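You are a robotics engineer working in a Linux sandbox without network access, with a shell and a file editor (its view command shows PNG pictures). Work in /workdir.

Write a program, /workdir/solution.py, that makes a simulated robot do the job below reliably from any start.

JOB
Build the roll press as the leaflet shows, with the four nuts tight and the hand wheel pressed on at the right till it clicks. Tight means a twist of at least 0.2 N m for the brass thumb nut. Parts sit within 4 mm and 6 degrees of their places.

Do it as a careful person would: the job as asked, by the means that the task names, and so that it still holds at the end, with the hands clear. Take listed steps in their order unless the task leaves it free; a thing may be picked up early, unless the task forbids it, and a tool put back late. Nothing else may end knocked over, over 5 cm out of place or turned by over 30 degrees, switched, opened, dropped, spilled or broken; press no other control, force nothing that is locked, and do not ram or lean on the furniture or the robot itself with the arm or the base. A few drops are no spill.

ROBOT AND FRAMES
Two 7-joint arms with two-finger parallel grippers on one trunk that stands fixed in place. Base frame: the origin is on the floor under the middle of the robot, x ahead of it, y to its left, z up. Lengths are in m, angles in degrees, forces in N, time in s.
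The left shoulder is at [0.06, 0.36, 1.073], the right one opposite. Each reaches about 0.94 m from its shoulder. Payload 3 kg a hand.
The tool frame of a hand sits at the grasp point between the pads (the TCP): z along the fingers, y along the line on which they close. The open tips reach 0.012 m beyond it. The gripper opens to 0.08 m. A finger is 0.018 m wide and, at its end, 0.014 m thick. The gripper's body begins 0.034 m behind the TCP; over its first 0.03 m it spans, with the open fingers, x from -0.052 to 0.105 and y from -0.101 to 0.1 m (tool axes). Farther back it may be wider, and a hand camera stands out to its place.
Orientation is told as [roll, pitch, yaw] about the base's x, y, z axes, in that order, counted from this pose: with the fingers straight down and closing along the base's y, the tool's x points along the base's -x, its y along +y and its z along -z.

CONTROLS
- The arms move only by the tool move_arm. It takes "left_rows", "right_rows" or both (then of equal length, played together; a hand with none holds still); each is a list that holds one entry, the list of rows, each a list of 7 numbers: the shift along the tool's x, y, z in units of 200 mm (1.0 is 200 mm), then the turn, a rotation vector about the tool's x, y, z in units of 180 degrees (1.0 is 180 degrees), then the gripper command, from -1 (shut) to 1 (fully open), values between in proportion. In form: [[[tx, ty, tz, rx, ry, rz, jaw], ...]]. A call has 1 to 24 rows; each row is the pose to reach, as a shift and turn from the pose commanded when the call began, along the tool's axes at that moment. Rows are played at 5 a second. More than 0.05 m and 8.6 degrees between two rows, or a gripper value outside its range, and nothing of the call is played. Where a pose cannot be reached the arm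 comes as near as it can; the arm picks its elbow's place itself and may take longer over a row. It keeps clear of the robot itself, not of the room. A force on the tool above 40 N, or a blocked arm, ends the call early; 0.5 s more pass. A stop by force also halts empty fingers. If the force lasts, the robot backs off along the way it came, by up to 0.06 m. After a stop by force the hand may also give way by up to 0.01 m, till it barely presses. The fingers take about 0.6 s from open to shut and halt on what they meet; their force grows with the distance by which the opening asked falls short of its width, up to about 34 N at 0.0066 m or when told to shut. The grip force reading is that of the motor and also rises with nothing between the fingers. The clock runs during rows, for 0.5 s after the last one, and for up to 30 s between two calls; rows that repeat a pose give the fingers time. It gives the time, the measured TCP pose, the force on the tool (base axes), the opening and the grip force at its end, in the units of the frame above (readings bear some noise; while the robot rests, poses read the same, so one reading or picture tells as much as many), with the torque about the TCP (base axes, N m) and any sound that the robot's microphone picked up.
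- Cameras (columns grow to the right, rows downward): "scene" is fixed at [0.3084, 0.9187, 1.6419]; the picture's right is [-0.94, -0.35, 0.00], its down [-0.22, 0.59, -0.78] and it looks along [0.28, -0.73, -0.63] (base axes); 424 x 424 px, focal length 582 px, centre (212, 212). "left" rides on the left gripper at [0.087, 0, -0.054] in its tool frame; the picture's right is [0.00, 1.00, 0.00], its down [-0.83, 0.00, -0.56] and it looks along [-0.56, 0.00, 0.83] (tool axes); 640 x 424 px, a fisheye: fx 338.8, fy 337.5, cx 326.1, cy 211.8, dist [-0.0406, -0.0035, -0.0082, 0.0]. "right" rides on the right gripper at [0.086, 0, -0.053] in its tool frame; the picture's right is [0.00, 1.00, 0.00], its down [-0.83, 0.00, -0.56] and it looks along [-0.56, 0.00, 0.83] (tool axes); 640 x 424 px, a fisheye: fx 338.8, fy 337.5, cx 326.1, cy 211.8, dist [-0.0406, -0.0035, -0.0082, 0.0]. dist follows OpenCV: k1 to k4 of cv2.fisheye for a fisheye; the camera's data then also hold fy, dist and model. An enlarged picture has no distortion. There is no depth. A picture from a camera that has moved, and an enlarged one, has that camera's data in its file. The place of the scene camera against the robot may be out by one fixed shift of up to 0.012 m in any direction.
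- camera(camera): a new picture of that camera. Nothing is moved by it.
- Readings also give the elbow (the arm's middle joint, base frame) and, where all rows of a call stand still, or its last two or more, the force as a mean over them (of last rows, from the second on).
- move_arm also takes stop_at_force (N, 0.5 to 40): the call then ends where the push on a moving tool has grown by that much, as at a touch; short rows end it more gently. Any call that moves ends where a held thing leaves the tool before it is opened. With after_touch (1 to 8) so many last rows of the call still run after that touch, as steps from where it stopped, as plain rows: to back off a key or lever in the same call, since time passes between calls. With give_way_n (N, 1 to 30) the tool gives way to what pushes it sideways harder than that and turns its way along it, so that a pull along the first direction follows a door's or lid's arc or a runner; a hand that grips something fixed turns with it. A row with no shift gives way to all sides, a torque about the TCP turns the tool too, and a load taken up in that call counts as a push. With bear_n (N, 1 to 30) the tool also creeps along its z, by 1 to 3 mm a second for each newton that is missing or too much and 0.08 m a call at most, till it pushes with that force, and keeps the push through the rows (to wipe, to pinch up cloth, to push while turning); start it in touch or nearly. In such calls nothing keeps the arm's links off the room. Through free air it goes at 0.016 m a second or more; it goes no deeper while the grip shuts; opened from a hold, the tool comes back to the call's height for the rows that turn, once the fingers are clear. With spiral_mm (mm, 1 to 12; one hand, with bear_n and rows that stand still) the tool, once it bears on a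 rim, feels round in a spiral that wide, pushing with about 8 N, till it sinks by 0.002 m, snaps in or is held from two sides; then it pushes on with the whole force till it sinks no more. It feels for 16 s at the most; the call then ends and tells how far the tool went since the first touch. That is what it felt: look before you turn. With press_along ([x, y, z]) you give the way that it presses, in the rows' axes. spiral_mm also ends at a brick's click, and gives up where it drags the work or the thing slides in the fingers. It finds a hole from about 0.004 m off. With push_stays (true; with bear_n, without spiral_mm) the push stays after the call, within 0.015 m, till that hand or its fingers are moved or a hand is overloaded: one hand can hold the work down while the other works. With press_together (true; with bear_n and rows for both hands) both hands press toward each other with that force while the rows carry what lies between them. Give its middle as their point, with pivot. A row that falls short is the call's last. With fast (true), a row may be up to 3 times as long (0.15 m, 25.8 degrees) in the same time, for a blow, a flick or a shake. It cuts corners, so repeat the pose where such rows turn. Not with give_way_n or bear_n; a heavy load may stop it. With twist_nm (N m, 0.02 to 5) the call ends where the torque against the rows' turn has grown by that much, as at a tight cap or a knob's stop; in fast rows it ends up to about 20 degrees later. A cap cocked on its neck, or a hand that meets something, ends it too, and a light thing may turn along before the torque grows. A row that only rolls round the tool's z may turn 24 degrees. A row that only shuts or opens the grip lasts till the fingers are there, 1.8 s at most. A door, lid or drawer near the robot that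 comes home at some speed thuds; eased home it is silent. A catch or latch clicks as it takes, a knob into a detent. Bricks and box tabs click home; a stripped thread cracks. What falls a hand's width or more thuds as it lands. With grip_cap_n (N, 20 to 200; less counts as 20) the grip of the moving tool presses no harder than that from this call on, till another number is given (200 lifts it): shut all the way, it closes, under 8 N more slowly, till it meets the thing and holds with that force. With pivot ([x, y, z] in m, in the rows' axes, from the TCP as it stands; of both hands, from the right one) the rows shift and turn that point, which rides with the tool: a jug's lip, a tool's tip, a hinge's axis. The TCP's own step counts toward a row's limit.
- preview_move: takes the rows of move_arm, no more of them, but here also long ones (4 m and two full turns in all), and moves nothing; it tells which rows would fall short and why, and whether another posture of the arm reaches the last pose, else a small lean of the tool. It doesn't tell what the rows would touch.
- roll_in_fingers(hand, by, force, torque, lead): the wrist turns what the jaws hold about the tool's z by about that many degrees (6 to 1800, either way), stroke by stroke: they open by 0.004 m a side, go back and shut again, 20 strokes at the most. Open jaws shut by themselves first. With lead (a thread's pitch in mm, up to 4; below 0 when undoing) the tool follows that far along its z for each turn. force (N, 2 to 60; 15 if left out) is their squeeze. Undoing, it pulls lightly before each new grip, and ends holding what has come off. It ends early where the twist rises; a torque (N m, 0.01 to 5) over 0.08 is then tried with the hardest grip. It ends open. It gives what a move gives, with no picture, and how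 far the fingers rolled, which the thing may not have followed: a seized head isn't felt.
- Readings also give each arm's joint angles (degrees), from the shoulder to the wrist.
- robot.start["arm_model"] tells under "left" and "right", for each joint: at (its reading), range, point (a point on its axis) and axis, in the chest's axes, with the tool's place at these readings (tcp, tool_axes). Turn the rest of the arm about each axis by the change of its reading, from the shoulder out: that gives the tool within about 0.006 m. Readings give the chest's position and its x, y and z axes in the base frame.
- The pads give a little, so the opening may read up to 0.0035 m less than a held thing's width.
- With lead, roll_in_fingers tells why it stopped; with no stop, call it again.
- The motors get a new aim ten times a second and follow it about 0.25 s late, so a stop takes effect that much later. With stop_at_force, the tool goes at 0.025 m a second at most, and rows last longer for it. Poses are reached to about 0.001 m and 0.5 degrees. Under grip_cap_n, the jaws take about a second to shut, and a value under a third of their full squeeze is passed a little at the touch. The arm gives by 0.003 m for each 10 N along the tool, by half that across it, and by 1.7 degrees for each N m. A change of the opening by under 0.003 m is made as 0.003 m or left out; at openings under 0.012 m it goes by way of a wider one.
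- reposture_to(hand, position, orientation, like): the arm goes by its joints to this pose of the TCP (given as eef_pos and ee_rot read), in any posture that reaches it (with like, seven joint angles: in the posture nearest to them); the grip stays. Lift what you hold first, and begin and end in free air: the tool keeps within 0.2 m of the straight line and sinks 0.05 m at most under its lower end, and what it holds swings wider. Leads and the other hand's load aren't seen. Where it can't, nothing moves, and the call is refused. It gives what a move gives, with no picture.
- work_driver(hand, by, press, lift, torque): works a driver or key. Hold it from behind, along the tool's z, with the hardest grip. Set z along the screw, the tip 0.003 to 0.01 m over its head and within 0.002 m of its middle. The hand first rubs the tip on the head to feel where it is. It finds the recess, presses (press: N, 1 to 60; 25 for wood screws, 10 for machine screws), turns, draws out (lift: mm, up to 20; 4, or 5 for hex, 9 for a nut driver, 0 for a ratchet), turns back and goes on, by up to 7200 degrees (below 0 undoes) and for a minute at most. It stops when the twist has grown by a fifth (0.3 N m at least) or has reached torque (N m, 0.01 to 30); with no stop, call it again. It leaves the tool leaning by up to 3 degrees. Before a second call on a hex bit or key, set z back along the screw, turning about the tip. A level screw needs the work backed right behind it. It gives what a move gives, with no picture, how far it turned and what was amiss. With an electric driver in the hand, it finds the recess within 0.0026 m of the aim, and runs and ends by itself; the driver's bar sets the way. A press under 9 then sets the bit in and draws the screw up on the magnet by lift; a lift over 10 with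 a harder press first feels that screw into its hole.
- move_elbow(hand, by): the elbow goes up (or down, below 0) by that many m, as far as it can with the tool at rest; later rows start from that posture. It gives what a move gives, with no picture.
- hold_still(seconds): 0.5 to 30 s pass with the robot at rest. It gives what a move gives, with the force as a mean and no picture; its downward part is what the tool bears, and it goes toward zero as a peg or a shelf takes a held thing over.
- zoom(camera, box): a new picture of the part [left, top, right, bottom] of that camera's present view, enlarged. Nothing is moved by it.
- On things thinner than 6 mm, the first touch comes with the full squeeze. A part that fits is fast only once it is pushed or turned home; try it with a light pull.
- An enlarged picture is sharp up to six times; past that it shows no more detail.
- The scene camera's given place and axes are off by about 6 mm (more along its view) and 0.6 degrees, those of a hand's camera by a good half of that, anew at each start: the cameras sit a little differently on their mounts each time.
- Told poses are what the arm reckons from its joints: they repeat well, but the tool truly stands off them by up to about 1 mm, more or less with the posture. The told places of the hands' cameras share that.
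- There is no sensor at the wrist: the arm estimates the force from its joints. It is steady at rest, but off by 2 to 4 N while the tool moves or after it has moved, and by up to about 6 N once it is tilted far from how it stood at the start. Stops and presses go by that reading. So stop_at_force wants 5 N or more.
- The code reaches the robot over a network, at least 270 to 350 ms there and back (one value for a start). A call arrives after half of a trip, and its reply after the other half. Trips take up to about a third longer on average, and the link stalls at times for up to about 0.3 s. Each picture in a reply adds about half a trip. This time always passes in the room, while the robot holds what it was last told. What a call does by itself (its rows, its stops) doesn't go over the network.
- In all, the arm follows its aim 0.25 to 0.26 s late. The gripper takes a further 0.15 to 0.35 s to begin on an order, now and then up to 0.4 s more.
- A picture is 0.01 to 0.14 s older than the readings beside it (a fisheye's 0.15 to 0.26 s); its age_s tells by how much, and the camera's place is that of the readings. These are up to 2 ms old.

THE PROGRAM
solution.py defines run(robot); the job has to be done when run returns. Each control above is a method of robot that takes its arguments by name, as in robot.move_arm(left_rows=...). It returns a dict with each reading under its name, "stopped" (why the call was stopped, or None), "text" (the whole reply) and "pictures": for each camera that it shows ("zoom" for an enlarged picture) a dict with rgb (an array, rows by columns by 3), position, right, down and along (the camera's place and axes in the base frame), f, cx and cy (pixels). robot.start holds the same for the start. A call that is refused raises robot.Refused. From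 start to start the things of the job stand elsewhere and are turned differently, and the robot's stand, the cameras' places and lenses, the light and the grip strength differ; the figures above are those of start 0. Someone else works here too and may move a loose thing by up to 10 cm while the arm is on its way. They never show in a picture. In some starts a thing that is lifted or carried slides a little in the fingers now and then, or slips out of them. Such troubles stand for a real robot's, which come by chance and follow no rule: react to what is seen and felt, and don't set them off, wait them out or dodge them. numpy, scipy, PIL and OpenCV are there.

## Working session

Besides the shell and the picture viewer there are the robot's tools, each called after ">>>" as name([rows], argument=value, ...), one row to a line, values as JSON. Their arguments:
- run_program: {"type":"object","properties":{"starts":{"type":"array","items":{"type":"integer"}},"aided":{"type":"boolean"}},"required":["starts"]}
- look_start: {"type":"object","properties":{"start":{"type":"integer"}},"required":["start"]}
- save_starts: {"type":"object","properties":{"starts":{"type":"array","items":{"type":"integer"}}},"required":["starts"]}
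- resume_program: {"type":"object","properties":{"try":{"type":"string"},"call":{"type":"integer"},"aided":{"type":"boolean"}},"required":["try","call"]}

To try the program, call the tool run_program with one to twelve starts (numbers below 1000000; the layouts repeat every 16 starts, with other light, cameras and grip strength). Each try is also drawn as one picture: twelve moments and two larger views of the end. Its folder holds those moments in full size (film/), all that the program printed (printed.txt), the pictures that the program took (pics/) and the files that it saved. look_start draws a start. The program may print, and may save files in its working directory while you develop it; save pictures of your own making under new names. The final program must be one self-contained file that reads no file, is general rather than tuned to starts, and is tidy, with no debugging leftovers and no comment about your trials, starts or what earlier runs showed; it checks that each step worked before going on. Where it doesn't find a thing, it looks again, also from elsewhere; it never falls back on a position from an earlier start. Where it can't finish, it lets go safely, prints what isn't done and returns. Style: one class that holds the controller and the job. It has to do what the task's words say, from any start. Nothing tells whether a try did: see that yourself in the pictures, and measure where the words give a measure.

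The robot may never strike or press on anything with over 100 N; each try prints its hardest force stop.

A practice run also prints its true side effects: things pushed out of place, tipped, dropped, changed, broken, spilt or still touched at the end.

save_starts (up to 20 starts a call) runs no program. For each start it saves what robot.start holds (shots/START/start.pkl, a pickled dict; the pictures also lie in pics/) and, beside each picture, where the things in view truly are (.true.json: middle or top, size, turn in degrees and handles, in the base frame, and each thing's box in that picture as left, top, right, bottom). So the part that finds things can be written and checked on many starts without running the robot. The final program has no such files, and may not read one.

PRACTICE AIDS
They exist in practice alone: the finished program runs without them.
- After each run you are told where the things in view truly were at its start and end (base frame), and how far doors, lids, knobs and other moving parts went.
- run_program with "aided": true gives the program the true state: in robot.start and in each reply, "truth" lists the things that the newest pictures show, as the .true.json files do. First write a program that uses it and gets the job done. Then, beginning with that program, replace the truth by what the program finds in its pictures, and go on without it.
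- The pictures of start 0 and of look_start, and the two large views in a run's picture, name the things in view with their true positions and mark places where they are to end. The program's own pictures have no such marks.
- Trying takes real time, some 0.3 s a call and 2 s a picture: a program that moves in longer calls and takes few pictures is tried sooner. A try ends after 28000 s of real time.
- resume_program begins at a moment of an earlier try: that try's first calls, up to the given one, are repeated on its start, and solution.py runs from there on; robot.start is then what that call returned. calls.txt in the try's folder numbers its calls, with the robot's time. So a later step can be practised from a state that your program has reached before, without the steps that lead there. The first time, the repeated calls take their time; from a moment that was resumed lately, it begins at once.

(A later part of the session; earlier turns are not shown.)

>>> run_program(starts=[28,29,30,31,23,24,25,26,16,18], aided=false)

```text
start 28: the program ran to its end; ended at 3302 s after 1116 calls; force stops 0; side effects: none; picture: runs/013_start28/film.png
truly, at the start (base frame, m): black saddle block middle [0.638, 0.317, 0.754], turned -78.0 degrees; black saddle block middle [0.673, 0.45, 0.754], turned 154.0 degrees; bronze middle block middle [0.876, 0.285, 0.757], turned 38.0 degrees; bronze middle block middle [0.756, 0.258, 0.757], turned -15.0 degrees; silver cap block middle [0.812, 0.522, 0.752], turned -143.0 degrees; silver cap block middle [0.841, 0.395, 0.752], turned 147.0 degrees; short steel roll middle [0.789, -0.207, 0.763], turned -162.0 degrees; long drive roll middle [0.73, -0.238, 0.763], turned -162.0 degrees; red die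 spring middle [0.6, 0.01, 0.752], turned 72.0 degrees; red die spring middle [0.772, -0.096, 0.752], turned 92.0 degrees; red die spring middle [0.669, -0.4, 0.752], turned 152.0 degrees; red die spring middle [0.601, -0.058, 0.752], turned -82.0 degrees; brass thumb nut middle [0.635, 0.097, 0.748], turned 82.0 degrees; brass thumb nut middle [0.659, -0.075, 0.748], turned -152.0 degrees; brass thumb nut middle [0.611, -0.165, 0.748], turned -122.0 degrees; brass thumb nut middle [0.619, -0.272, 0.748], turned -57.0 degrees
truly, at the end (base frame, m): black saddle block middle [0.78, 0.049, 0.794], turned 90.0 degrees; black saddle block middle [0.78, 0.152, 0.794], turned 90.0 degrees; bronze middle block middle [0.779, 0.048, 0.825], turned 89.0 degrees; bronze middle block middle [0.78, 0.152, 0.825], turned -91.0 degrees; silver cap block middle [0.78, 0.152, 0.855], turned 89.0 degrees; silver cap block middle [0.78, 0.048, 0.855], turned 90.0 degrees; short steel roll middle [0.78, 0.101, 0.807], turned 0.0 degrees; long drive roll middle [0.779, 0.09, 0.842], turned 0.0 degrees; red die spring middle [0.807, 0.151, 0.88], turned -174.0 degrees; red die spring middle [0.753, 0.049, 0.88], turned 106.0 degrees; red die spring middle [0.807, 0.049, 0.88], turned 84.0 degrees; red die spring middle [0.754, 0.152, 0.88], turned -85.0 degrees; brass thumb nut middle [0.807, 0.152, 0.9], turned 46.0 degrees; brass thumb nut middle [0.753, 0.152, 0.9], turned -165.0 degrees; brass thumb nut middle [0.753, 0.048, 0.9], turned -140.0 degrees; brass thumb nut middle [0.807, 0.048, 0.9], turned -167.0 degrees

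start 29: the program ran to its end; ended at 2816 s after 1007 calls; force stops 0; side effects: none; picture: runs/013_start29/film.png
truly, at the start (base frame, m): black saddle block middle [0.694, 0.277, 0.754], turned 156.0 degrees; black saddle block middle [0.83, 0.253, 0.754], turned 114.0 degrees; bronze middle block middle [0.616, 0.277, 0.757], turned -166.0 degrees; bronze middle block middle [0.749, 0.205, 0.757], turned 4.0 degrees; silver cap block middle [0.649, 0.464, 0.752], turned 131.0 degrees; silver cap block middle [0.818, 0.432, 0.752], turned 135.0 degrees; short steel roll middle [0.906, -0.259, 0.763], turned -166.0 degrees; long drive roll middle [0.844, -0.285, 0.763], turned -166.0 degrees; red die spring middle [0.626, -0.09, 0.752], turned 110.0 degrees; red die spring middle [0.635, -0.204, 0.752], turned 97.0 degrees; red die spring middle [0.66, -0.025, 0.752], turned 9.0 degrees; red die spring middle [0.58, -0.138, 0.752], turned 166.0 degrees; brass thumb nut middle [0.615, 0.01, 0.748], turned 89.0 degrees; brass thumb nut middle [0.737, -0.23, 0.748], turned -136.0 degrees; brass thumb nut middle [0.63, -0.37, 0.748], turned 37.0 degrees; brass thumb nut middle [0.658, -0.306, 0.748], turned 179.0 degrees
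truly, at the end (base frame, m): black saddle block middle [0.781, 0.052, 0.794], turned -90.0 degrees; black saddle block middle [0.781, -0.052, 0.794], turned 90.0 degrees; bronze middle block middle [0.781, -0.052, 0.825], turned 89.0 degrees; bronze middle block middle [0.781, 0.052, 0.825], turned 90.0 degrees; silver cap block middle [0.78, -0.052, 0.855], turned -91.0 degrees; silver cap block middle [0.78, 0.051, 0.855], turned 89.0 degrees; short steel roll middle [0.781, 0.001, 0.807], turned 180.0 degrees; long drive roll middle [0.781, -0.01, 0.842], turned 0.0 degrees; red die spring middle [0.753, -0.053, 0.88], turned 122.0 degrees; red die spring middle [0.807, -0.053, 0.88], turned -176.0 degrees; red die spring middle [0.807, 0.051, 0.88], turned -37.0 degrees; red die spring middle [0.753, 0.051, 0.88], turned 176.0 degrees; brass thumb nut middle [0.753, 0.052, 0.9], turned 7.0 degrees; brass thumb nut middle [0.807, -0.052, 0.9], turned 133.0 degrees; brass thumb nut middle [0.658, -0.306, 0.748], turned 179.0 degrees; black hand wheel middle [0.678, 0.156, 0.756], turned -80.0 degrees
Not done: nut, wheel (the nut does not come tight on its spring).

start 30: the program ran to its end; ended at 2377 s after 897 calls; force stops 0; side effects: none; picture: runs/013_start30/film.png
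truly, at the start (base frame, m): black saddle block middle [0.767, 0.42, 0.754], turned 142.0 degrees; black saddle block middle [0.815, 0.314, 0.754], turned 175.0 degrees; bronze middle block middle [0.588, 0.375, 0.757], turned 32.0 degrees; bronze middle block middle [0.697, 0.255, 0.757], turned 43.0 degrees; silver cap block middle [0.697, 0.065, 0.752], turned -77.0 degrees; silver cap block middle [0.628, -0.049, 0.752], turned -108.0 degrees; short steel roll middle [0.82, -0.404, 0.763], turned -178.0 degrees; long drive roll middle [0.754, -0.417, 0.763], turned -178.0 degrees; red die spring middle [0.638, -0.125, 0.752], turned 55.0 degrees; red die spring middle [0.759, -0.28, 0.752], turned 83.0 degrees; red die spring middle [0.915, -0.274, 0.752], turned -151.0 degrees; red die spring middle [0.841, -0.53, 0.752], turned -147.0 degrees; brass thumb nut middle [0.674, -0.372, 0.748], turned 145.0 degrees; brass thumb nut middle [0.71, -0.25, 0.748], turned 140.0 degrees; brass thumb nut middle [0.777, -0.527, 0.748], turned -100.0 degrees; brass thumb nut middle [0.695, -0.531, 0.748], turned 16.0 degrees
truly, at the end (base frame, m): black saddle block middle [0.78, -0.152, 0.794], turned -90.0 degrees; black saddle block middle [0.781, -0.048, 0.794], turned 90.0 degrees; bronze middle block middle [0.781, -0.048, 0.825], turned -90.0 degrees; bronze middle block middle [0.78, -0.152, 0.825], turned -90.0 degrees; silver cap block middle [0.78, -0.152, 0.855], turned -90.0 degrees; silver cap block middle [0.78, -0.049, 0.855], turned 89.0 degrees; short steel roll middle [0.78, -0.099, 0.807], turned 180.0 degrees; long drive roll middle [0.781, -0.111, 0.842], turned 180.0 degrees; red die spring middle [0.808, -0.152, 0.88], turned -19.0 degrees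; red die spring middle [0.753, -0.152, 0.88], turned 80.0 degrees; red die spring middle [0.808, -0.048, 0.88], turned -136.0 degrees; red die spring middle [0.754, -0.048, 0.88], turned -92.0 degrees; brass thumb nut middle [0.674, -0.372, 0.748], turned 145.0 degrees; brass thumb nut middle [0.753, -0.152, 0.9], turned -172.0 degrees; brass thumb nut middle [0.777, -0.527, 0.748], turned -100.0 degrees; brass thumb nut middle [0.753, -0.048, 0.9], turned 54.0 degrees
Not done: nut, wheel (the nut does not come tight on its spring).

start 31: the program ran to its end; ended at 3941 s after 1409 calls; force stops 0; side effects: none; picture: runs/013_start31/film.png
truly, at the start (base frame, m): black saddle block middle [0.812, 0.29, 0.754], turned -72.0 degrees; black saddle block middle [0.62, 0.484, 0.754], turned -175.0 degrees; bronze middle block middle [0.792, 0.369, 0.757], turned -26.0 degrees; bronze middle block middle [0.69, 0.376, 0.757], turned 64.0 degrees; silver cap block middle [0.584, 0.348, 0.752], turned -149.0 degrees; silver cap block middle [0.858, 0.172, 0.752], turned 126.0 degrees; short steel roll middle [0.91, -0.275, 0.763], turned 176.0 degrees; long drive roll middle [0.843, -0.282, 0.763], turned 176.0 degrees; red die spring middle [0.853, -0.12, 0.752], turned -109.0 degrees; red die spring middle [0.625, -0.109, 0.752], turned -53.0 degrees; red die spring middle [0.735, 0.121, 0.752], turned 15.0 degrees; red die spring middle [0.596, -0.29, 0.752], turned -26.0 degrees; brass thumb nut middle [0.653, -0.219, 0.748], turned 43.0 degrees; brass thumb nut middle [0.765, -0.291, 0.748], turned -159.0 degrees; brass thumb nut middle [0.656, -0.273, 0.748], turned 12.0 degrees; brass thumb nut middle [0.707, -0.257, 0.748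], turned 51.0 degrees
truly, at the end (base frame, m): black saddle block middle [0.781, 0.051, 0.794], turned -91.0 degrees; black saddle block middle [0.78, -0.052, 0.794], turned -90.0 degrees; bronze middle block middle [0.78, -0.052, 0.825], turned -90.0 degrees; bronze middle block middle [0.781, 0.052, 0.825], turned 89.0 degrees; silver cap block middle [0.781, 0.052, 0.855], turned 89.0 degrees; silver cap block middle [0.78, -0.052, 0.855], turned 89.0 degrees; short steel roll middle [0.781, 0.0, 0.807], turned 180.0 degrees; long drive roll middle [0.78, -0.01, 0.842], turned 180.0 degrees; red die spring middle [0.806, -0.053, 0.88], turned -141.0 degrees; red die spring middle [0.753, 0.051, 0.88], turned -43.0 degrees; red die spring middle [0.807, 0.051, 0.88], turned 32.0 degrees; red die spring middle [0.753, -0.052, 0.88], turned 34.0 degrees; brass thumb nut middle [0.807, 0.052, 0.9], turned 42.0 degrees; brass thumb nut middle [0.807, -0.052, 0.9], turned 179.0 degrees; brass thumb nut middle [0.753, 0.052, 0.9], turned 102.0 degrees; brass thumb nut middle [0.753, -0.052, 0.9], turned 58.0 degrees

start 23: the program ran to its end; ended at 3469 s after 1255 calls; force stops 0; side effects: none; picture: runs/013_start23/film.png
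truly, at the start (base frame, m): black saddle block middle [0.718, 0.451, 0.754], turned 159.0 degrees; black saddle block middle [0.699, 0.658, 0.754], turned 40.0 degrees; bronze middle block middle [0.634, 0.482, 0.757], turned -98.0 degrees; bronze middle block middle [0.848, 0.426, 0.757], turned -55.0 degrees; silver cap block middle [0.627, 0.668, 0.752], turned -11.0 degrees; silver cap block middle [0.669, 0.262, 0.752], turned 27.0 degrees; short steel roll middle [0.842, -0.077, 0.763], turned -144.0 degrees; long drive roll middle [0.796, -0.125, 0.763], turned -144.0 degrees; red die spring middle [0.735, 0.03, 0.752], turned 108.0 degrees; red die spring middle [0.693, 0.067, 0.752], turned -47.0 degrees; red die spring middle [0.65, 0.112, 0.752], turned 70.0 degrees; red die spring middle [0.706, -0.242, 0.752], turned 145.0 degrees; brass thumb nut middle [0.685, -0.014, 0.748], turned 44.0 degrees; brass thumb nut middle [0.604, -0.023, 0.748], turned 136.0 degrees; brass thumb nut middle [0.593, -0.115, 0.748], turned -101.0 degrees; brass thumb nut middle [0.597, -0.277, 0.748], turned -144.0 degrees
truly, at the end (base frame, m): black saddle block middle [0.779, 0.148, 0.794], turned 90.0 degrees; black saddle block middle [0.779, 0.251, 0.794], turned 90.0 degrees; bronze middle block middle [0.779, 0.252, 0.825], turned -90.0 degrees; bronze middle block middle [0.779, 0.148, 0.825], turned -91.0 degrees; silver cap block middle [0.779, 0.252, 0.855], turned -91.0 degrees; silver cap block middle [0.779, 0.148, 0.855], turned 89.0 degrees; short steel roll middle [0.779, 0.2, 0.807], turned 0.0 degrees; long drive roll middle [0.779, 0.19, 0.842], turned 0.0 degrees; red die spring middle [0.752, 0.148, 0.88], turned 103.0 degrees; red die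 spring middle [0.806, 0.147, 0.88], turned -111.0 degrees; red die spring middle [0.752, 0.252, 0.88], turned 36.0 degrees; red die spring middle [0.806, 0.251, 0.88], turned -142.0 degrees; brass thumb nut middle [0.806, 0.148, 0.9], turned 6.0 degrees; brass thumb nut middle [0.752, 0.148, 0.9], turned 103.0 degrees; brass thumb nut middle [0.752, 0.252, 0.9], turned -108.0 degrees; brass thumb nut middle [0.597, -0.277, 0.748], turned -144.0 degrees
Not done: nut, wheel (the nut does not come tight on its spring).

start 24: the program ran to its end; ended at 2035 s after 776 calls; force stops 0; side effects: none; picture: runs/013_start24/film.png
truly, at the start (base frame, m): black saddle block middle [0.692, 0.288, 0.754], turned -84.0 degrees; black saddle block middle [0.63, 0.369, 0.754], turned -76.0 degrees; bronze middle block middle [0.861, 0.445, 0.757], turned -142.0 degrees; bronze middle block middle [0.733, -0.017, 0.757], turned -89.0 degrees; silver cap block middle [0.831, 0.285, 0.752], turned -78.0 degrees; silver cap block middle [0.634, 0.165, 0.752], turned 161.0 degrees; short steel roll middle [0.796, -0.209, 0.763], turned 177.0 degrees; long drive roll middle [0.729, -0.217, 0.763], turned 177.0 degrees; red die spring middle [0.86, -0.041, 0.752], turned -157.0 degrees; red die spring middle [0.772, -0.086, 0.752], turned -141.0 degrees; red die spring middle [0.694, -0.07, 0.752], turned -140.0 degrees; red die spring middle [0.661, -0.136, 0.752], turned 128.0 degrees; brass thumb nut middle [0.639, -0.034, 0.748], turned -33.0 degrees; brass thumb nut middle [0.615, -0.144, 0.748], turned -106.0 degrees; brass thumb nut middle [0.585, -0.24, 0.748], turned -40.0 degrees; brass thumb nut middle [0.657, -0.243, 0.748], turned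 -151.0 degrees
truly, at the end (base frame, m): black saddle block middle [0.78, 0.048, 0.794], turned 90.0 degrees; black saddle block middle [0.78, 0.152, 0.794], turned -91.0 degrees; bronze middle block middle [0.78, 0.152, 0.825], turned -91.0 degrees; bronze middle block middle [0.78, 0.048, 0.825], turned -90.0 degrees; silver cap block middle [0.78, 0.152, 0.855], turned -91.0 degrees; silver cap block middle [0.78, 0.049, 0.855], turned 90.0 degrees; short steel roll middle [0.78, 0.099, 0.807], turned 0.0 degrees; long drive roll middle [0.78, 0.089, 0.842], turned 0.0 degrees; red die spring middle [0.807, 0.049, 0.88], turned 142.0 degrees; red die spring middle [0.753, 0.049, 0.88], turned -127.0 degrees; red die spring middle [0.807, 0.151, 0.88], turned -53.0 degrees; red die spring middle [0.754, 0.152, 0.88], turned 97.0 degrees; brass thumb nut middle [0.807, 0.152, 0.9], turned -54.0 degrees; brass thumb nut middle [0.615, -0.144, 0.748], turned -106.0 degrees; brass thumb nut middle [0.585, -0.24, 0.748], turned -40.0 degrees; brass thumb nut middle [0.657, -0.243, 0.748], turned -151.0 degrees
Not done: nut, wheel (the nut does not come tight on its spring).

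start 25: the program ran to its end; ended at 4993 s after 1854 calls; force stops 0; side effects: none; picture: runs/013_start25/film.png
truly, at the start (base frame, m): black saddle block middle [0.763, 0.184, 0.754], turned -95.0 degrees; black saddle block middle [0.641, 0.235, 0.754], turned -80.0 degrees; bronze middle block middle [0.709, 0.313, 0.757], turned -104.0 degrees; bronze middle block middle [0.805, 0.376, 0.757], turned 51.0 degrees; silver cap block middle [0.677, 0.448, 0.752], turned -109.0 degrees; silver cap block middle [0.869, 0.162, 0.752], turned 42.0 degrees; short steel roll middle [0.804, -0.25, 0.763], turned 168.0 degrees; long drive roll middle [0.737, -0.248, 0.763], turned 168.0 degrees; red die spring middle [0.741, -0.376, 0.752], turned -169.0 degrees; red die spring middle [0.607, -0.084, 0.752], turned -77.0 degrees; red die spring middle [0.593, -0.149, 0.752], turned 73.0 degrees; red die spring middle [0.603, -0.009, 0.752], turned 93.0 degrees; brass thumb nut middle [0.684, 0.018, 0.748], turned -75.0 degrees; brass thumb nut middle [0.647, -0.231, 0.748], turned -55.0 degrees; brass thumb nut middle [0.647, -0.311, 0.748], turned -110.0 degrees; brass thumb nut middle [0.65, -0.417, 0.748], turned -87.0 degrees
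truly, at the end (base frame, m): black saddle block middle [0.779, 0.052, 0.794], turned -91.0 degrees; black saddle block middle [0.779, -0.052, 0.794], turned 90.0 degrees; bronze middle block middle [0.779, -0.052, 0.825], turned 89.0 degrees; bronze middle block middle [0.779, 0.052, 0.825], turned 89.0 degrees; silver cap block middle [0.779, 0.052, 0.855], turned 89.0 degrees; silver cap block middle [0.779, -0.052, 0.855], turned 89.0 degrees; short steel roll middle [0.779, 0.002, 0.807], turned 180.0 degrees; long drive roll middle [0.779, -0.011, 0.842], turned 180.0 degrees; red die spring middle [0.752, -0.051, 0.88], turned -96.0 degrees; red die spring middle [0.806, -0.052, 0.88], turned 85.0 degrees; red die spring middle [0.806, 0.052, 0.88], turned 115.0 degrees; red die spring middle [0.753, 0.052, 0.88], turned 87.0 degrees; brass thumb nut middle [0.753, 0.052, 0.9], turned -175.0 degrees; brass thumb nut middle [0.752, -0.052, 0.9], turned -35.0 degrees; brass thumb nut middle [0.807, 0.052, 0.9], turned 179.0 degrees; brass thumb nut middle [0.806, -0.052, 0.9], turned -5.0 degrees
Not done: nut, wheel (the nut does not come tight on its spring).

start 26: the program ran to its end; ended at 2042 s after 816 calls; force stops 0; side effects: none; picture: runs/013_start26/film.png
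truly, at the start (base frame, m): black saddle block middle [0.676, 0.324, 0.754], turned -102.0 degrees; black saddle block middle [0.895, 0.262, 0.754], turned -168.0 degrees; bronze middle block middle [0.94, 0.368, 0.757], turned 64.0 degrees; bronze middle block middle [0.799, 0.384, 0.757], turned 19.0 degrees; silver cap block middle [0.732, 0.232, 0.752], turned -150.0 degrees; silver cap block middle [0.848, 0.18, 0.752], turned -116.0 degrees; short steel roll middle [0.808, -0.288, 0.763], turned 172.0 degrees; long drive roll middle [0.742, -0.289, 0.763], turned 172.0 degrees; red die spring middle [0.676, -0.059, 0.752], turned 22.0 degrees; red die spring middle [0.615, -0.153, 0.752], turned -180.0 degrees; red die spring middle [0.634, 0.019, 0.752], turned 30.0 degrees; red die spring middle [0.664, -0.454, 0.752], turned 162.0 degrees; brass thumb nut middle [0.579, -0.063, 0.748], turned -28.0 degrees; brass thumb nut middle [0.605, -0.254, 0.748], turned -41.0 degrees; brass thumb nut middle [0.615, -0.361, 0.748], turned 95.0 degrees; brass thumb nut middle [0.594, -0.434, 0.748], turned 153.0 degrees
truly, at the end (base frame, m): black saddle block middle [0.78, 0.051, 0.794], turned -90.0 degrees; black saddle block middle [0.78, -0.051, 0.794], turned -90.0 degrees; bronze middle block middle [0.779, -0.051, 0.825], turned 90.0 degrees; bronze middle block middle [0.779, 0.052, 0.825], turned 90.0 degrees; silver cap block middle [0.779, 0.052, 0.855], turned -90.0 degrees; silver cap block middle [0.779, -0.051, 0.855], turned 90.0 degrees; short steel roll middle [0.78, 0.001, 0.807], turned 0.0 degrees; long drive roll middle [0.779, -0.01, 0.842], turned 0.0 degrees; red die spring middle [0.806, 0.051, 0.88], turned -140.0 degrees; red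 die spring middle [0.752, 0.051, 0.88], turned 33.0 degrees; red die spring middle [0.806, -0.052, 0.88], turned -35.0 degrees; brass thumb nut middle [0.752, 0.052, 0.9], turned -63.0 degrees; brass thumb nut middle [0.605, -0.254, 0.748], turned -41.0 degrees; brass thumb nut middle [0.615, -0.361, 0.748], turned 95.0 degrees; brass thumb nut middle [0.594, -0.434, 0.748], turned 153.0 degrees; black hand wheel middle [0.663, 0.083, 0.756], turned 22.0 degrees
Not done: nut, wheel (the nut does not come tight on its spring).

start 16: the program ran to its end; ended at 1989 s after 788 calls; force stops 0; side effects: none; picture: runs/013_start16/film.png
truly, at the start (base frame, m): black saddle block middle [0.58, -0.038, 0.754], turned -174.0 degrees; black saddle block middle [0.789, 0.352, 0.754], turned 97.0 degrees; bronze middle block middle [0.886, 0.109, 0.757], turned -166.0 degrees; bronze middle block middle [0.657, 0.246, 0.757], turned -48.0 degrees; silver cap block middle [0.751, 0.082, 0.752], turned -76.0 degrees; silver cap block middle [0.652, -0.013, 0.752], turned -101.0 degrees; short steel roll middle [0.892, -0.384, 0.763], turned -179.0 degrees; long drive roll middle [0.826, -0.396, 0.763], turned -179.0 degrees; red die spring middle [0.701, -0.257, 0.752], turned -123.0 degrees; red die spring middle [0.748, -0.549, 0.752], turned -86.0 degrees; red die spring middle [0.627, -0.428, 0.752], turned -12.0 degrees; red die spring middle [0.618, -0.199, 0.752], turned -87.0 degrees; brass thumb nut middle [0.623, -0.251, 0.748], turned -16.0 degrees; brass thumb nut middle [0.687, -0.384, 0.748], turned 25.0 degrees; brass thumb nut middle [0.584, -0.334, 0.748], turned 56.0 degrees; brass thumb nut middle [0.66, -0.487, 0.748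], turned 118.0 degrees
truly, at the end (base frame, m): black saddle block middle [0.78, -0.152, 0.794], turned 90.0 degrees; black saddle block middle [0.78, -0.049, 0.794], turned -90.0 degrees; bronze middle block middle [0.78, -0.151, 0.825], turned -90.0 degrees; bronze middle block middle [0.78, -0.049, 0.825], turned 90.0 degrees; silver cap block middle [0.78, -0.048, 0.855], turned -90.0 degrees; silver cap block middle [0.78, -0.152, 0.855], turned 89.0 degrees; short steel roll middle [0.78, -0.099, 0.807], turned 180.0 degrees; long drive roll middle [0.78, -0.111, 0.842], turned 180.0 degrees; red die spring middle [0.753, -0.151, 0.88], turned -123.0 degrees; red die spring middle [0.806, -0.152, 0.88], turned -12.0 degrees; red die spring middle [0.806, -0.048, 0.88], turned 111.0 degrees; red die spring middle [0.753, -0.048, 0.88], turned -89.0 degrees; brass thumb nut middle [0.623, -0.251, 0.748], turned -16.0 degrees; brass thumb nut middle [0.807, -0.152, 0.9], turned 7.0 degrees; brass thumb nut middle [0.584, -0.334, 0.748], turned 56.0 degrees; brass thumb nut middle [0.66, -0.487, 0.748], turned 118.0 degrees
Not done: nut, wheel (the nut does not come tight on its spring).

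start 18: the program ran to its end; ended at 1925 s after 778 calls; force stops 0; side effects: none; picture: runs/013_start18/film.png
truly, at the start (base frame, m): black saddle block middle [0.727, 0.06, 0.754], turned 154.0 degrees; black saddle block middle [0.759, 0.258, 0.754], turned 1.0 degrees; bronze middle block middle [0.707, 0.29, 0.757], turned -180.0 degrees; bronze middle block middle [0.612, 0.368, 0.757], turned 27.0 degrees; silver cap block middle [0.659, -0.06, 0.752], turned 20.0 degrees; silver cap block middle [0.839, 0.203, 0.752], turned -169.0 degrees; short steel roll middle [0.908, -0.345, 0.763], turned -173.0 degrees; long drive roll middle [0.844, -0.364, 0.763], turned -173.0 degrees; red die spring middle [0.699, -0.594, 0.752], turned 161.0 degrees; red die spring middle [0.611, -0.452, 0.752], turned -141.0 degrees; red die spring middle [0.661, 0.007, 0.752], turned -18.0 degrees; red die spring middle [0.698, -0.224, 0.752], turned 168.0 degrees; brass thumb nut middle [0.655, -0.293, 0.748], turned -151.0 degrees; brass thumb nut middle [0.601, -0.245, 0.748], turned -154.0 degrees; brass thumb nut middle [0.741, -0.425, 0.748], turned 15.0 degrees; brass thumb nut middle [0.631, -0.401, 0.748], turned 82.0 degrees
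truly, at the end (base frame, m): black saddle block middle [0.781, -0.152, 0.794], turned 90.0 degrees; black saddle block middle [0.781, -0.049, 0.794], turned -90.0 degrees; bronze middle block middle [0.781, -0.152, 0.825], turned 90.0 degrees; bronze middle block middle [0.781, -0.049, 0.825], turned -90.0 degrees; silver cap block middle [0.781, -0.152, 0.855], turned 89.0 degrees; silver cap block middle [0.781, -0.048, 0.855], turned -90.0 degrees; short steel roll middle [0.781, -0.101, 0.807], turned 180.0 degrees; long drive roll middle [0.781, -0.112, 0.842], turned 180.0 degrees; red die spring middle [0.754, -0.049, 0.88], turned -152.0 degrees; red die spring middle [0.808, -0.049, 0.88], turned -22.0 degrees; red die spring middle [0.807, -0.153, 0.88], turned -56.0 degrees; red die spring middle [0.754, -0.152, 0.88], turned 170.0 degrees; brass thumb nut middle [0.655, -0.293, 0.748], turned -151.0 degrees; brass thumb nut middle [0.601, -0.245, 0.748], turned -154.0 degrees; brass thumb nut middle [0.807, -0.152, 0.9], turned -8.0 degrees; brass thumb nut middle [0.631, -0.401, 0.748], turned 82.0 degrees
Not done: nut, wheel (the nut does not come tight on its spring).
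```

```bash
cd /workdir; for r in runs/013_*; do echo $r $(grep -E "wring [-0-9]|^== tighten" $r/log.txt | grep -v "#.*wring<" | sed 's/== tighten.*/|/; s/wring//' | tr -d '\n' | cut -c1-330); done; awk '/== tighten/{n++} n==1' runs/013_start24/log.txt | head -60 | cut -c1-330 | sed 's/q\[[^]]*\]//'
```

```text
runs/013_start16 | #299 t824.7 r set_jaws< 807.0 -152.4 911.2 61 0 0 e[-0.2 -0.04 -0.11] 0.2 F[-4.2 -1. 1.4] w25.1 q[ 9 54 11 60 -9 67 -41] #301 t829.1 r twist< 807.1 -151.9 911.1 25 -0 0 T0.11 G29.1 F[-1.2 0.7 1.6] w24.8 q[13 53 5 60 -4 67 -8] #302 t830.4 r twist< 807.1 -151.9 911.1 25 0 -0 T0.06 G28.8 F[-0.2 1. 1.2] w24.8
runs/013_start18 | #289 t748.6 r set_jaws< 807.5 -152.1 910.1 60 -0 0 e[-1.02 0.53 -0.16] 0.1 F[-5.5 0.9 1.8] w25.2 q[ 9 54 11 60 -9 67 -41] #291 t753.5 r twist< 808.4 -151.9 909.9 24 0 -0 T-0.07 G36.1 F[ 0.9 -0.6 0.8] w24.8 q[13 54 5 60 -4 67 -7] #292 t754.8 r twist< 808.4 -151.9 909.9 24 0 -0 T-0.05 G36.0 F[ 0.3 -0.6 0.9] w2
runs/013_start23 | #269 t748.0 l set_jaws< 807.0 148.6 909.7 -61 -0 0 e[0.56 0.33 0.14] 0.2 F[0.4 1.1 0.6] w25.2 q[ 12 54 7 59 -6 67 -42] #271 t753.5 l twist< 807.2 148.7 909.7 -96 0 -0 T0.15 G44.4 F[-0.1 2.8 3.4] w24.7 q[ 8 54 13 60 -11 67 -76] #272 t754.8 l twist< 807.1 148.7 909.7 -97 0 -0 T0.06 G43.8 F[5.3 0. 1.1] w24.7
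runs/013_start24 | #287 t817.2 l set_jaws< 807.5 149.5 910.8 -61 -0 -0 e[-0.27 -0.65 0.08] 0.1 F[-4. -0.3 2.1] w25.2 q[ 11 54 7 60 -6 67 -42] #289 t821.9 l twist< 806.9 149.3 910.7 -97 -0 0 T-0.08 G39.3 F[-3. -3.3 -0.7] w24.8 q[ 8 54 13 60 -11 67 -76] #290 t823.3 l twist< 806.9 149.4 910.7 -97 -0 0 T-0.08 G38.8 F[-4.4 -1.8
runs/013_start25 | #292 t803.1 l set_jaws< 753.2 50.7 909.5 -69 -0 0 e[ 0.47 -0.02 -0.15] 0.1 F[ 4.5 -0.9 0.1] w25.3 q[ 17 49 10 68 -9 63 -41] #294 t808.1 l twist< 752.7 50.8 909.4 -105 0 0 T-0.1 G30.8 F[ 1.5 -2.6 -0.1] w25.3 q[ 13 50 16 68 -14 64 -75] #295 t809.4 l twist< 752.7 50.8 909.4 -105 0 0 T-0.18 G30.7 F[ 1.2 -2.1 0. ]
runs/013_start26 | #327 t877.5 l set_jaws< 753.5 51.4 909.6 -69 -0 0 e[ 0.59 0.12 -0.19] 0.4 F[ 0.2 1.8 -1.4] w24.8 q[ 17 49 10 68 -9 63 -41] #329 t882.9 l twist< 753.2 51.4 909.5 -105 -0 -0 T-0.02 G30.2 F[ 2.3 0.5 -2.1] w24.8 q[ 13 50 16 69 -14 63 -74] #330 t884.4 l twist< 753.2 51.4 909.5 -105 -0 -0 T-0.02 G30.1 F[ 2.9 -0.5
runs/013_start28 | #291 t810.0 l set_jaws< 807.6 150.9 910.0 -61 -0 -0 e[-0.21 -0.03 -0.26] 0.1 F[-0.4 1.5 1.4] w25.0 q[ 11 54 7 60 -6 67 -42] #293 t816.2 l twist< 807.4 151.0 910.0 -96 0 0 T0.12 G40.1 F[0.3 0. 0. ] w25.1 q[ 8 54 13 60 -11 67 -76] #294 t817.5 l twist< 807.3 151.0 910.0 -96 0 0 T0.1 G40.3 F[-0.9 1.4 0.9] w2
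runs/013_start29 | #268 t722.5 l set_jaws< 753.5 52.5 909.6 -69 0 -0 e[-0.18 -0.34 0.12] 0.2 F[-2.7 -0.8 2.6] w25.1 q[ 17 49 10 69 -9 63 -41] #270 t728.2 l twist< 753.7 52.8 909.7 -105 0 -0 T-0.06 G39.9 F[ 1.2 -2.1 0.8] w25.1 q[ 13 50 16 68 -14 64 -74] #271 t729.6 l twist< 753.7 52.8 909.7 -105 0 -0 T-0.12 G39.7 F[ 0.1 -1.5 0
runs/013_start30 | #291 t775.9 r set_jaws< 753.2 -47.9 909.9 69 -0 0 e[-0.15 -0.21 -0.22] 0.1 F[0.7 2.9 0.8] w25.0 q[ 16 50 13 68 -11 64 -40] #293 t782.0 r twist< 753.8 -47.8 909.9 34 0 0 T0.26 G43.8 F[-1.2 3. 2.1] w25.0 q[19 49 8 68 -6 63 -7] #294 t783.4 r twist< 753.8 -47.8 909.8 34 0 0 T0.06 G44.0 F[0. 2.6 1.6] w25.0 q[19 49
runs/013_start31 | #352 t889.6 r set_jaws< 753.4 -51.9 911.4 69 0 -0 e[-0.3 0.08 -0.04] 0.1 F[-2.6 0.6 2.7] w25.1 q[ 15 49 14 69 -11 63 -40] #354 t894.9 r twist< 753.9 -52.0 911.3 33 -0 0 T0.1 G44.8 F[-0.9 1.5 0.6] w25.1 q[19 49 8 68 -6 64 -7] #355 t896.2 r twist< 753.8 -52.0 911.3 33 -0 0 T0.01 G44.6 F[0.1 1.5 0.5] w25.1 q[19
== tighten #275 t636.7 real1114
  #276 t638.9 l travel<spin_nut 807.8 150.6 946.4 -61 -0 -0 e[-0.01  0.3   0.5 ] 0.4 F[-0.1 -0.7  0.9] w41.8   
  #277 t641.1 l spin_nut<tighten 807.8 150.3 910.7 -61 -0 -0 e[-0.01  0.   -0.2 ] 0.4 F[-0.2  0.   0.4] w41.8   
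  #278 t705.2 l spin_nut<tighten 806.6 151.3 908.3 -61 1 1  F[-0.7 -0.5  1.2] w38.5   {'fingers rolled': 900.0, 'strokes': 7}
  #279 t706.5 l set_jaws<spin_nut 806.6 151.2 908.3 -61 1 1 e[ 0.  -0.1  0. ] 0.0 F[-0.7 -0.6  1.1] w38.5   
  #280 t707.8 l spin_nut<tighten 808.2 150.5 911.1 -61 0 0 e[0.39 0.2  0.2 ] 0.4 F[-0.9 -0.1  1. ] w38.5   
  #281 t771.4 l spin_nut<tighten 806.8 151.0 906.9 -62 1 0  F[-0.4  0.3 -1.3] w38.9   {'fingers rolled': 900.0, 'strokes': 7}
  #282 t772.7 l set_jaws<spin_nut 806.8 151.0 907.0 -62 1 0 e[0.  0.  0.1] 0.0 F[-0.4  0.3 -1.3] w38.9   
  #283 t773.9 l spin_nut<tighten 808.1 150.8 911.2 -61 -0 -0 e[0.29 0.5  0.3 ] 0.2 F[-0.9  0.5 -1.2] w38.9   
  #284 t811.6 l spin_nut<tighten 806.7 151.0 910.3 -22 -0 -0  F[0.1 0.2 0. ] w38.5  the twist at the wrist rose to the torque asked for {'fingers rolled': 369.0, 'strokes': 5}
  #285 t812.9 l set_jaws<spin_nut 806.7 151.0 910.2 -22 -0 -0 e[ 0.   0.  -0.1] 0.0 F[0.1 0.3 0. ] w38.5   
  #286 t815.1 l spin_nut<tighten 807.7 149.8 910.3 -61 0 -0 e[-0.11 -0.5  -0.6 ] 0.1 F[-0.9 -0.2  0.3] w38.5   
  #287 t817.2 l set_jaws<wring 807.5 149.5 910.8 -61 -0 -0 e[-0.27 -0.65  0.08] 0.1 F[-4.  -0.3  2.1] w25.2   
  #288 t820.5 l wring<wring 806.9 149.3 910.7 -96 -0 0 e[-0.79 -0.65 -0.04] 0.7 F[-3.1 -3.  -0.5] w24.8   
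  #289 t821.9 l twist<wring 806.9 149.3 910.7 -97 -0 0 T-0.08 G39.3 F[-3.  -3.3 -0.7] w24.8   
  #290 t823.3 l twist<wring 806.9 149.4 910.7 -97 -0 0 T-0.08 G38.8 F[-4.4 -1.8  0.5] w24.8   
  #291 t824.8 l twist<wring 806.9 149.4 910.7 -97 -0 0 T-0.15 G39.3 F[-5.  -1.7  1. ] w24.8   
  #292 t826.1 l twist<wring 806.9 149.4 910.7 -97 -0 0 T-0.14 G38.9 F[-0.6 -4.  -1.1] w24.8   
  #293 t828.4 l set_jaws<wring 807.7 150.1 910.4 -97 -0 0 e[ 0.8  0.7 -0.3] 0.0 F[ 0.2 -1.2 -0.9] w39.6   
  #294 t829.7 l twist<wring 807.7 150.1 910.4 -97 -0 0 T-0.31 G0.1 F[ 0.3 -1.2 -0.9] w39.6   
  #295 t831.0 l twist<wring 807.7 150.1 910.4 -97 -0 0 T-0.32 G0.0 F[ 0.2 -1.2 -0.8] w39.6   
  #296 t832.4 l twist<wring 807.7 150.1 910.4 -97 -0 0 T-0.3 G0.1 F[ 0.2 -1.2 -0.8] w39.6   
  #297 t833.8 l twist<wring 807.7 150.1 910.4 -97 -0 0 T-0.31 G0.1 F[ 0.2 -1.3 -0.9] w39.6   
  wring 0.2
  #298 t846.4 l spin_nut<tighten 806.7 150.0 910.8 -97 -0 0  F[-0.9 -0.5 -0.2] w38.9  the twist at the wrist rose to the torque asked for {'fingers rolled': 0.0, 'strokes': 2}
  #299 t847.6 l set_jaws<spin_nut 806.7 150.0 910.9 -97 -0 0 e[0.  0.  0.1] 0.0 F[-0.9 -0.5 -0.2] w38.9   
  #300 t849.7 l spin_nut<tighten 808.3 150.3 910.9 -61 -0 -0 e[0.49 0.   0.  ] 0.1 F[-2.6  0.2  0.3] w38.9   
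  #301 t851.8 l set_jaws<wring 807.4 150.0 910.7 -61 -0 0 e[-0.55 -0.3  -0.2 ] 0.2 F[-6.9 -0.7 -0.2] w24.4   
  #302 t856.2 l wring<wring 806.9 150.0 910.4 -96 0 -0 e[-0.89 -0.21 -0.44] 0.9 F[-5.  -0.9  0.8] w24.4   
  #303 t857.5 l twist<wring 806.9 150.0 910.4 -96 0 0 T-0.13 G38.4 F[-3.3 -0.7  0.4] w24.4   
  #304 t859.0 l twist<wring 806.9 150.0 910.4 -96 0 0 T-0.21 G39.7 F[-6.4  0.2  2. ] w24.4   
  #305 t860.3 l twist<wring 806.9 150.0 910.4 -96 0 0 T-0.19 G39.1 F[-5.6 -0.3  1.5] w24.4   
  #306 t861.8 l twist<wring 806.9 150.0 910.4 -96 0 0 T-0.23 G39.3 F[-6.8  0.6  2.4] w24.4   
  #307 t863.8 l set_jaws<wring 807.7 150.5 910.4 -97 0 0 e[0.8 0.5 0. ] 0.5 F[-0.4  0.7 -0.1] w39.6   
  #308 t865.2 l twist<wring 807.7 150.5 910.4 -97 0 0 T-0.25 G0.1 F[-0.5  0.8 -0.1] w39.6   
  #309 t866.7 l twist<wring 807.7 150.5 910.4 -97 0 0 T-0.25 G0.1 F[-0.5  0.7 -0.1] w39.6   
  #310 t868.1 l twist<wring 807.7 150.5 910.4 -97 0 0 T-0.24 G0.0 F[-0.5  0.7 -0.1] w39.6   
  #311 t869.4 l twist<wring 807.7 150.5 910.4 -97 0 0 T-0.25 G0.0 F[-0.4  0.7 -0.1] w39.6   
  wring 0.06
  #312 t882.0 l spin_nut<tighten 807.1 150.7 910.4 -96 0 0  F[0.6 1.  0.9] w38.9  the twist at the wrist rose to the torque asked for {'fingers rolled': 0.0, 'strokes': 2}
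  #313 t883.2 l set_jaws<spin_nut 807.1 150.7 910.4 -96 0 0 e[0. 0. 0.] 0.0 F[0.6 1.  0.9] w38.9   
  #314 t885.3 l spin_nut<tighten 807.3 150.3 911.2 -61 -0 0 e[-0.51  0.    0.3 ] 0.2 F[ 0.7 -0.5  0.2] w38.9   
  #315 t887.4 l set_jaws<wring 807.2 150.4 910.9 -61 -0 0 e[-0.45  0.1  -0.09] 0.3 F[ 1.5 -0.8  0.4] w24.4   
  #316 t891.4 l wring<wring 806.7 149.4 911.1 -96 0 0 e[-0.82 -0.93  0.14] 0.5 F[-4.3 -0.9  0.5] w24.4   
  #317 t892.8 l twist<wring 806.7 149.4 911.1 -97 0 0 T0.09 G39.0 F[-2.  -3.1 -0.7] w24.4   
  #318 t894.2 l twist<wring 806.7 149.4 911.1 -97 0 0 T0.11 G38.8 F[-2.3 -2.9 -0.6] w24.4   
  #319 t895.6 l twist<wring 806.7 149.4 911.0 -97 0 0 T0.04 G39.4 F[-6.9 -0.7  1.2] w24.4   
  #320 t896.9 l twist<wring 806.7 149.4 911.0 -97 0 0 T0.02 G39.8 F[-7.4 -0.7  1.6] w24.4   
  #321 t899.4 l set_jaws<wring 806.7 149.4 911.1 -97 0 0 e[0.  0.  0.1] 0.0 F[-0.8 -0.6 -0.7] w39.6   
  #322 t900.7 l twist<wring 806.7 149.4 911.0 -97 0 0 T-0.08 G0.1 F[-0.9 -0.7 -0.7] w39.6   
  #323 t902.1 l twist<wring 806.7 149.4 911.0 -97 0 0 T-0.08 G0.0 F[-0.9 -0.7 -0.7] w39.6   
  #324 t903.5 l twist<wring 806.7 149.4 911.0 -97 0 0 T-0.08 G0.0 F[-1.  -0.7 -0.8] w39.6   
  #325 t904.8 l twist<wring 806.7 149.4 911.0 -97 0 0 T-0.06 G0.0 F[-0.9 -0.7 -0.7] w39.6   
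  wring 0.14
  #326 t917.3 l spin_nut<tighten 806.7 149.2 910.9 -97 -0 0  F[-0.4  0.3  0. ] w38.9  the twist at the wrist rose to the torque asked for {'fingers rolled': 0.0, 'strokes': 2}
  #327 t918.6 l set_jaws<spin_nut 806.7 149.2 910.8 -97 -0 0 e[ 0.   0.  -0.1] 0.0 F[-0.4  0.2  0.1] w38.9   
  #328 t920.7 l spin_nut<tighten 807.7 150.2 911.1 -61 -0 -0 e[-0.11 -0.1   0.2 ] 0.3 F[-0.8 -0.5 -0.3] w38.9   
  #329 t922.9 l set_jaws<wring 807.2 150.0 911.0 -61 -0 0 e[-0.57 -0.27  0.04] 0.4 F[-4.8 -0.8  0.6] w24.8   
  #330 t926.6 l wring<wring 806.9 150.5 911.0 -96 0 -0 e[-0.7   0.31  0.03] 0.5 F[-6.9  1.7  1.3] w24.4   
  #331 t928.0 l twist<wring 806.9 150.4 911.0 -96 0 0 T-0.07 G38.5 F[-5.9  2.1  1.5] w24.4   
```

```bash
cd /workdir; cat dev/x_nut.py; cut -c1-200 runs/011_start4/printed.txt | head -60; for r in runs/013_*; do echo $r G$(grep -m1 -o " G[0-9][0-9]\.[0-9]" $r/log.txt) $(grep -E "^  wring |^== tighten" $r/log.txt | sed 's/== tighten.*/|/; s/wring//' | tr -d '\n' | cut -c1-400); done
```

```text
def run(robot):
    hand = "right"; out = open("log.txt", "w")
    def log(*a): print(*a, file=out, flush=True)
    def nut():
        r = robot.camera(camera=hand)
        c = [t for t in r["truth"] if "nut" in t["name"] and abs(t["centre"][0] - 0.807) < 0.01 and abs(t["centre"][1] + 0.152) < 0.01]
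        return c and (c[0]["centre"][2], c[0]["yaw"], c[0]["foot_top_z"])
    def show(tag, r):
        log(tag, r["t"], np.round(np.array(r[hand + "_eef_pos"]) * 1000, 1), round(r[hand + "_ee_rot"][2], 1), "T", r[hand + "_wrist_torque"][2], "w", r[hand + "_grip_width"], r[hand + "_grasp_force"],
            r.get("fingers rolled", ""), r.get("strokes", ""), r.get("heard", ""), (r["stopped"] or "")[:90], nut())
    def rows(turns, jaw, **kw):
        return robot.move_arm(**{hand + "_rows": [[[0, 0, 0, 0, 0, a / 180, jaw] for a in turns]]}, **kw)
    log(nut())
    for k in range(4):
        r = robot.roll_in_fingers(hand=hand, by=1800, lead=1.25, torque=0.32, force=35); show("roll", r)
        if r["stopped"]: break
    log(r["text"][:900])
    for t in (0.15, 0.2, 0.25, 0.3, 0.4, 0.5, 0.6):
        show("shut", rows([0] * 5, -1))
        r = rows([2 * k for k in range(1, 16)], -1, twist_nm=t); show(f"twist {t}", r)
        rows([0] * 4, -0.05)
    log(r["text"][:900])
runs/013_start16 G G29.1 | 0.14 0.14 0.12 0.09| 0.09 0.09 0.06 0.1 -0.02 0.0| -0.09 -0.04 -0.1 -0.02 -0.08 -0.09| -0.05 -0.1 -0.09 -0.07 -0.14 -0.13| -0.05 -0.08 -0.07 -0.07 -0.02 -0.1| -0.06 -0.1 -0.08 -0.06 -0.15 -0.1
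runs/013_start18 G G36.1 | -0.08 -0.19 -0.05 -0.2| -0.04 -0.04 -0.12 -0.14 -0.04 -0.05| -0.04 0.03 -0.04 -0.05 -0.06 -0.06| 0.02 -0.02 -0.01 -0.04 -0.03 -0.06| 0.04 0.0 0.14 0.1 0.14 0.12| 0.11 0.04 0.06 0.07 0.08 0.09
runs/013_start23 G G44.4 | 0.16 0.16 0.12 -0.02| 0.03 0.18 -0.08 -0.09 -0.11 -0.13| -0.12 -0.09 -0.12 -0.12 -0.19 -0.16| 0.24| 0.01 0.01 -0.0 -0.01| 0.07 0.05 0.11 0.11 0.07 0.2| 0.15 0.19 0.17 0.27| 0.18 -0.02 -0.11 -0.08| -0.12 -0.1 -0.21 -0.12 -0.12 0.02| -0.15 -0.09 -0.06 -0.11 -0.1 -0.11| -0.12 -0.06 -0.14 -0.08 -0
runs/013_start24 G G39.3 | 0.2 0.06 0.14 0.02| -0.15 0.05 -0.09 -0.04 -0.02 -0.06| -0.1 -0.09 -0.08 -0.02 -0.08 -0.11| 0.02 0.17 -0.16 -0.03 -0.07 -0.04| 0.04 -0.08 -0.11 -0.04 -0.05 -0.07| -0.13 -0.12 -0.1 0.0 -0.17 -0.1
runs/013_start25 G G30.8 | -0.01 -0.03 -0.02 0.01| -0.01 0.01 0.02 0.01 0.04 0.04| 0.04 0.08 0.06 0.07 0.09 0.09| 0.08 0.1 0.11 0.09 0.14 0.13| 0.16 0.16 0.18 0.15 0.18 0.17| 0.21| -0.02 -0.02 0.01 0.0| 0.02 0.06 0.01 0.05 0.01 0.02| 0.08 0.03 0.05 0.09 0.05 0.07| 0.07 0.06 0.07 0.09 0.06 0.1| 0.1 0.06 0.08 0.22|
runs/013_start26 G G30.2 | 0.12 0.12 0.18 0.16| 0.15 0.04 0.02 0.01 -0.04 -0.14| -0.08 -0.07 -0.03 -0.11 -0.09 -0.11| -0.12 -0.04 -0.08 -0.0 -0.09 -0.1| -0.11 -0.08 -0.03 -0.07 -0.1 -0.05| -0.1 -0.06 -0.1 -0.1 -0.07 -0.11
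runs/013_start28 G G40.1 | 0.06 0.05 0.13 0.17| 0.28| 0.09 -0.11 0.07 0.05| 0.08 0.02 -0.0 0.18 0.12 0.22| 0.11 0.36| -0.04 -0.16 -0.13 -0.09| -0.0 0.18 0.04 -0.12 -0.18 -0.15| 0.01 -0.04 -0.09 -0.15 -0.02 0.02| -0.26 -0.04 -0.02 0.0 -0.04 0.04| 0.17 -0.05 0.16 0.14 -0.16 0.18| 0.06 0.02 0.13 0.11 0.25
runs/013_start29 G G39.9 | 0.08 0.11 0.13 0.19| 0.17 0.21| 0.08 0.04 0.15 0.17| 0.06 0.15 0.3| 0.16 0.11 0.04 -0.06| 0.01 -0.08 -0.06 -0.08 -0.14 -0.1| -0.04 -0.02 -0.12 -0.08 -0.13 -0.1| -0.17 -0.08 -0.06 -0.11 -0.13 -0.1| -0.1 -0.09 -0.09 -0.07 -0.1 -0.11| -0.18 -0.14 -0.12 -0.13 -0.0 -0.1
runs/013_start30 G G43.8 | 0.1 0.12 0.1 0.14| 0.35| 0.2 0.04 -0.08 -0.02| -0.08 -0.07 -0.12 -0.06 -0.05 -0.08| -0.12 -0.14 -0.12 -0.05 -0.1 -0.06| -0.07 -0.14 -0.13 -0.14 -0.06 -0.08| -0.15 -0.06 -0.06 -0.06 -0.04 -0.09| -0.09 -0.08 -0.1 -0.05 -0.02 -0.09
runs/013_start31 G G44.8 | 0.05 0.06 0.12 0.17| 0.12 0.15 0.25| -0.06 0.16 0.04 0.08| 0.2| -0.12 -0.05 -0.08 -0.04| -0.12 -0.1 -0.02 -0.06 -0.02 -0.01| -0.11 0.05 -0.0 -0.05 0.03 0.12| 0.06 -0.02 0.1 0.1 0.27| -0.14 -0.08 0.17 0.0| -0.11 -0.1 -0.17 -0.06 -0.14 -0.11| -0.12 -0.11 -0.13 -0.09 0.08 0.06| -0.02 0.05 0.04
```

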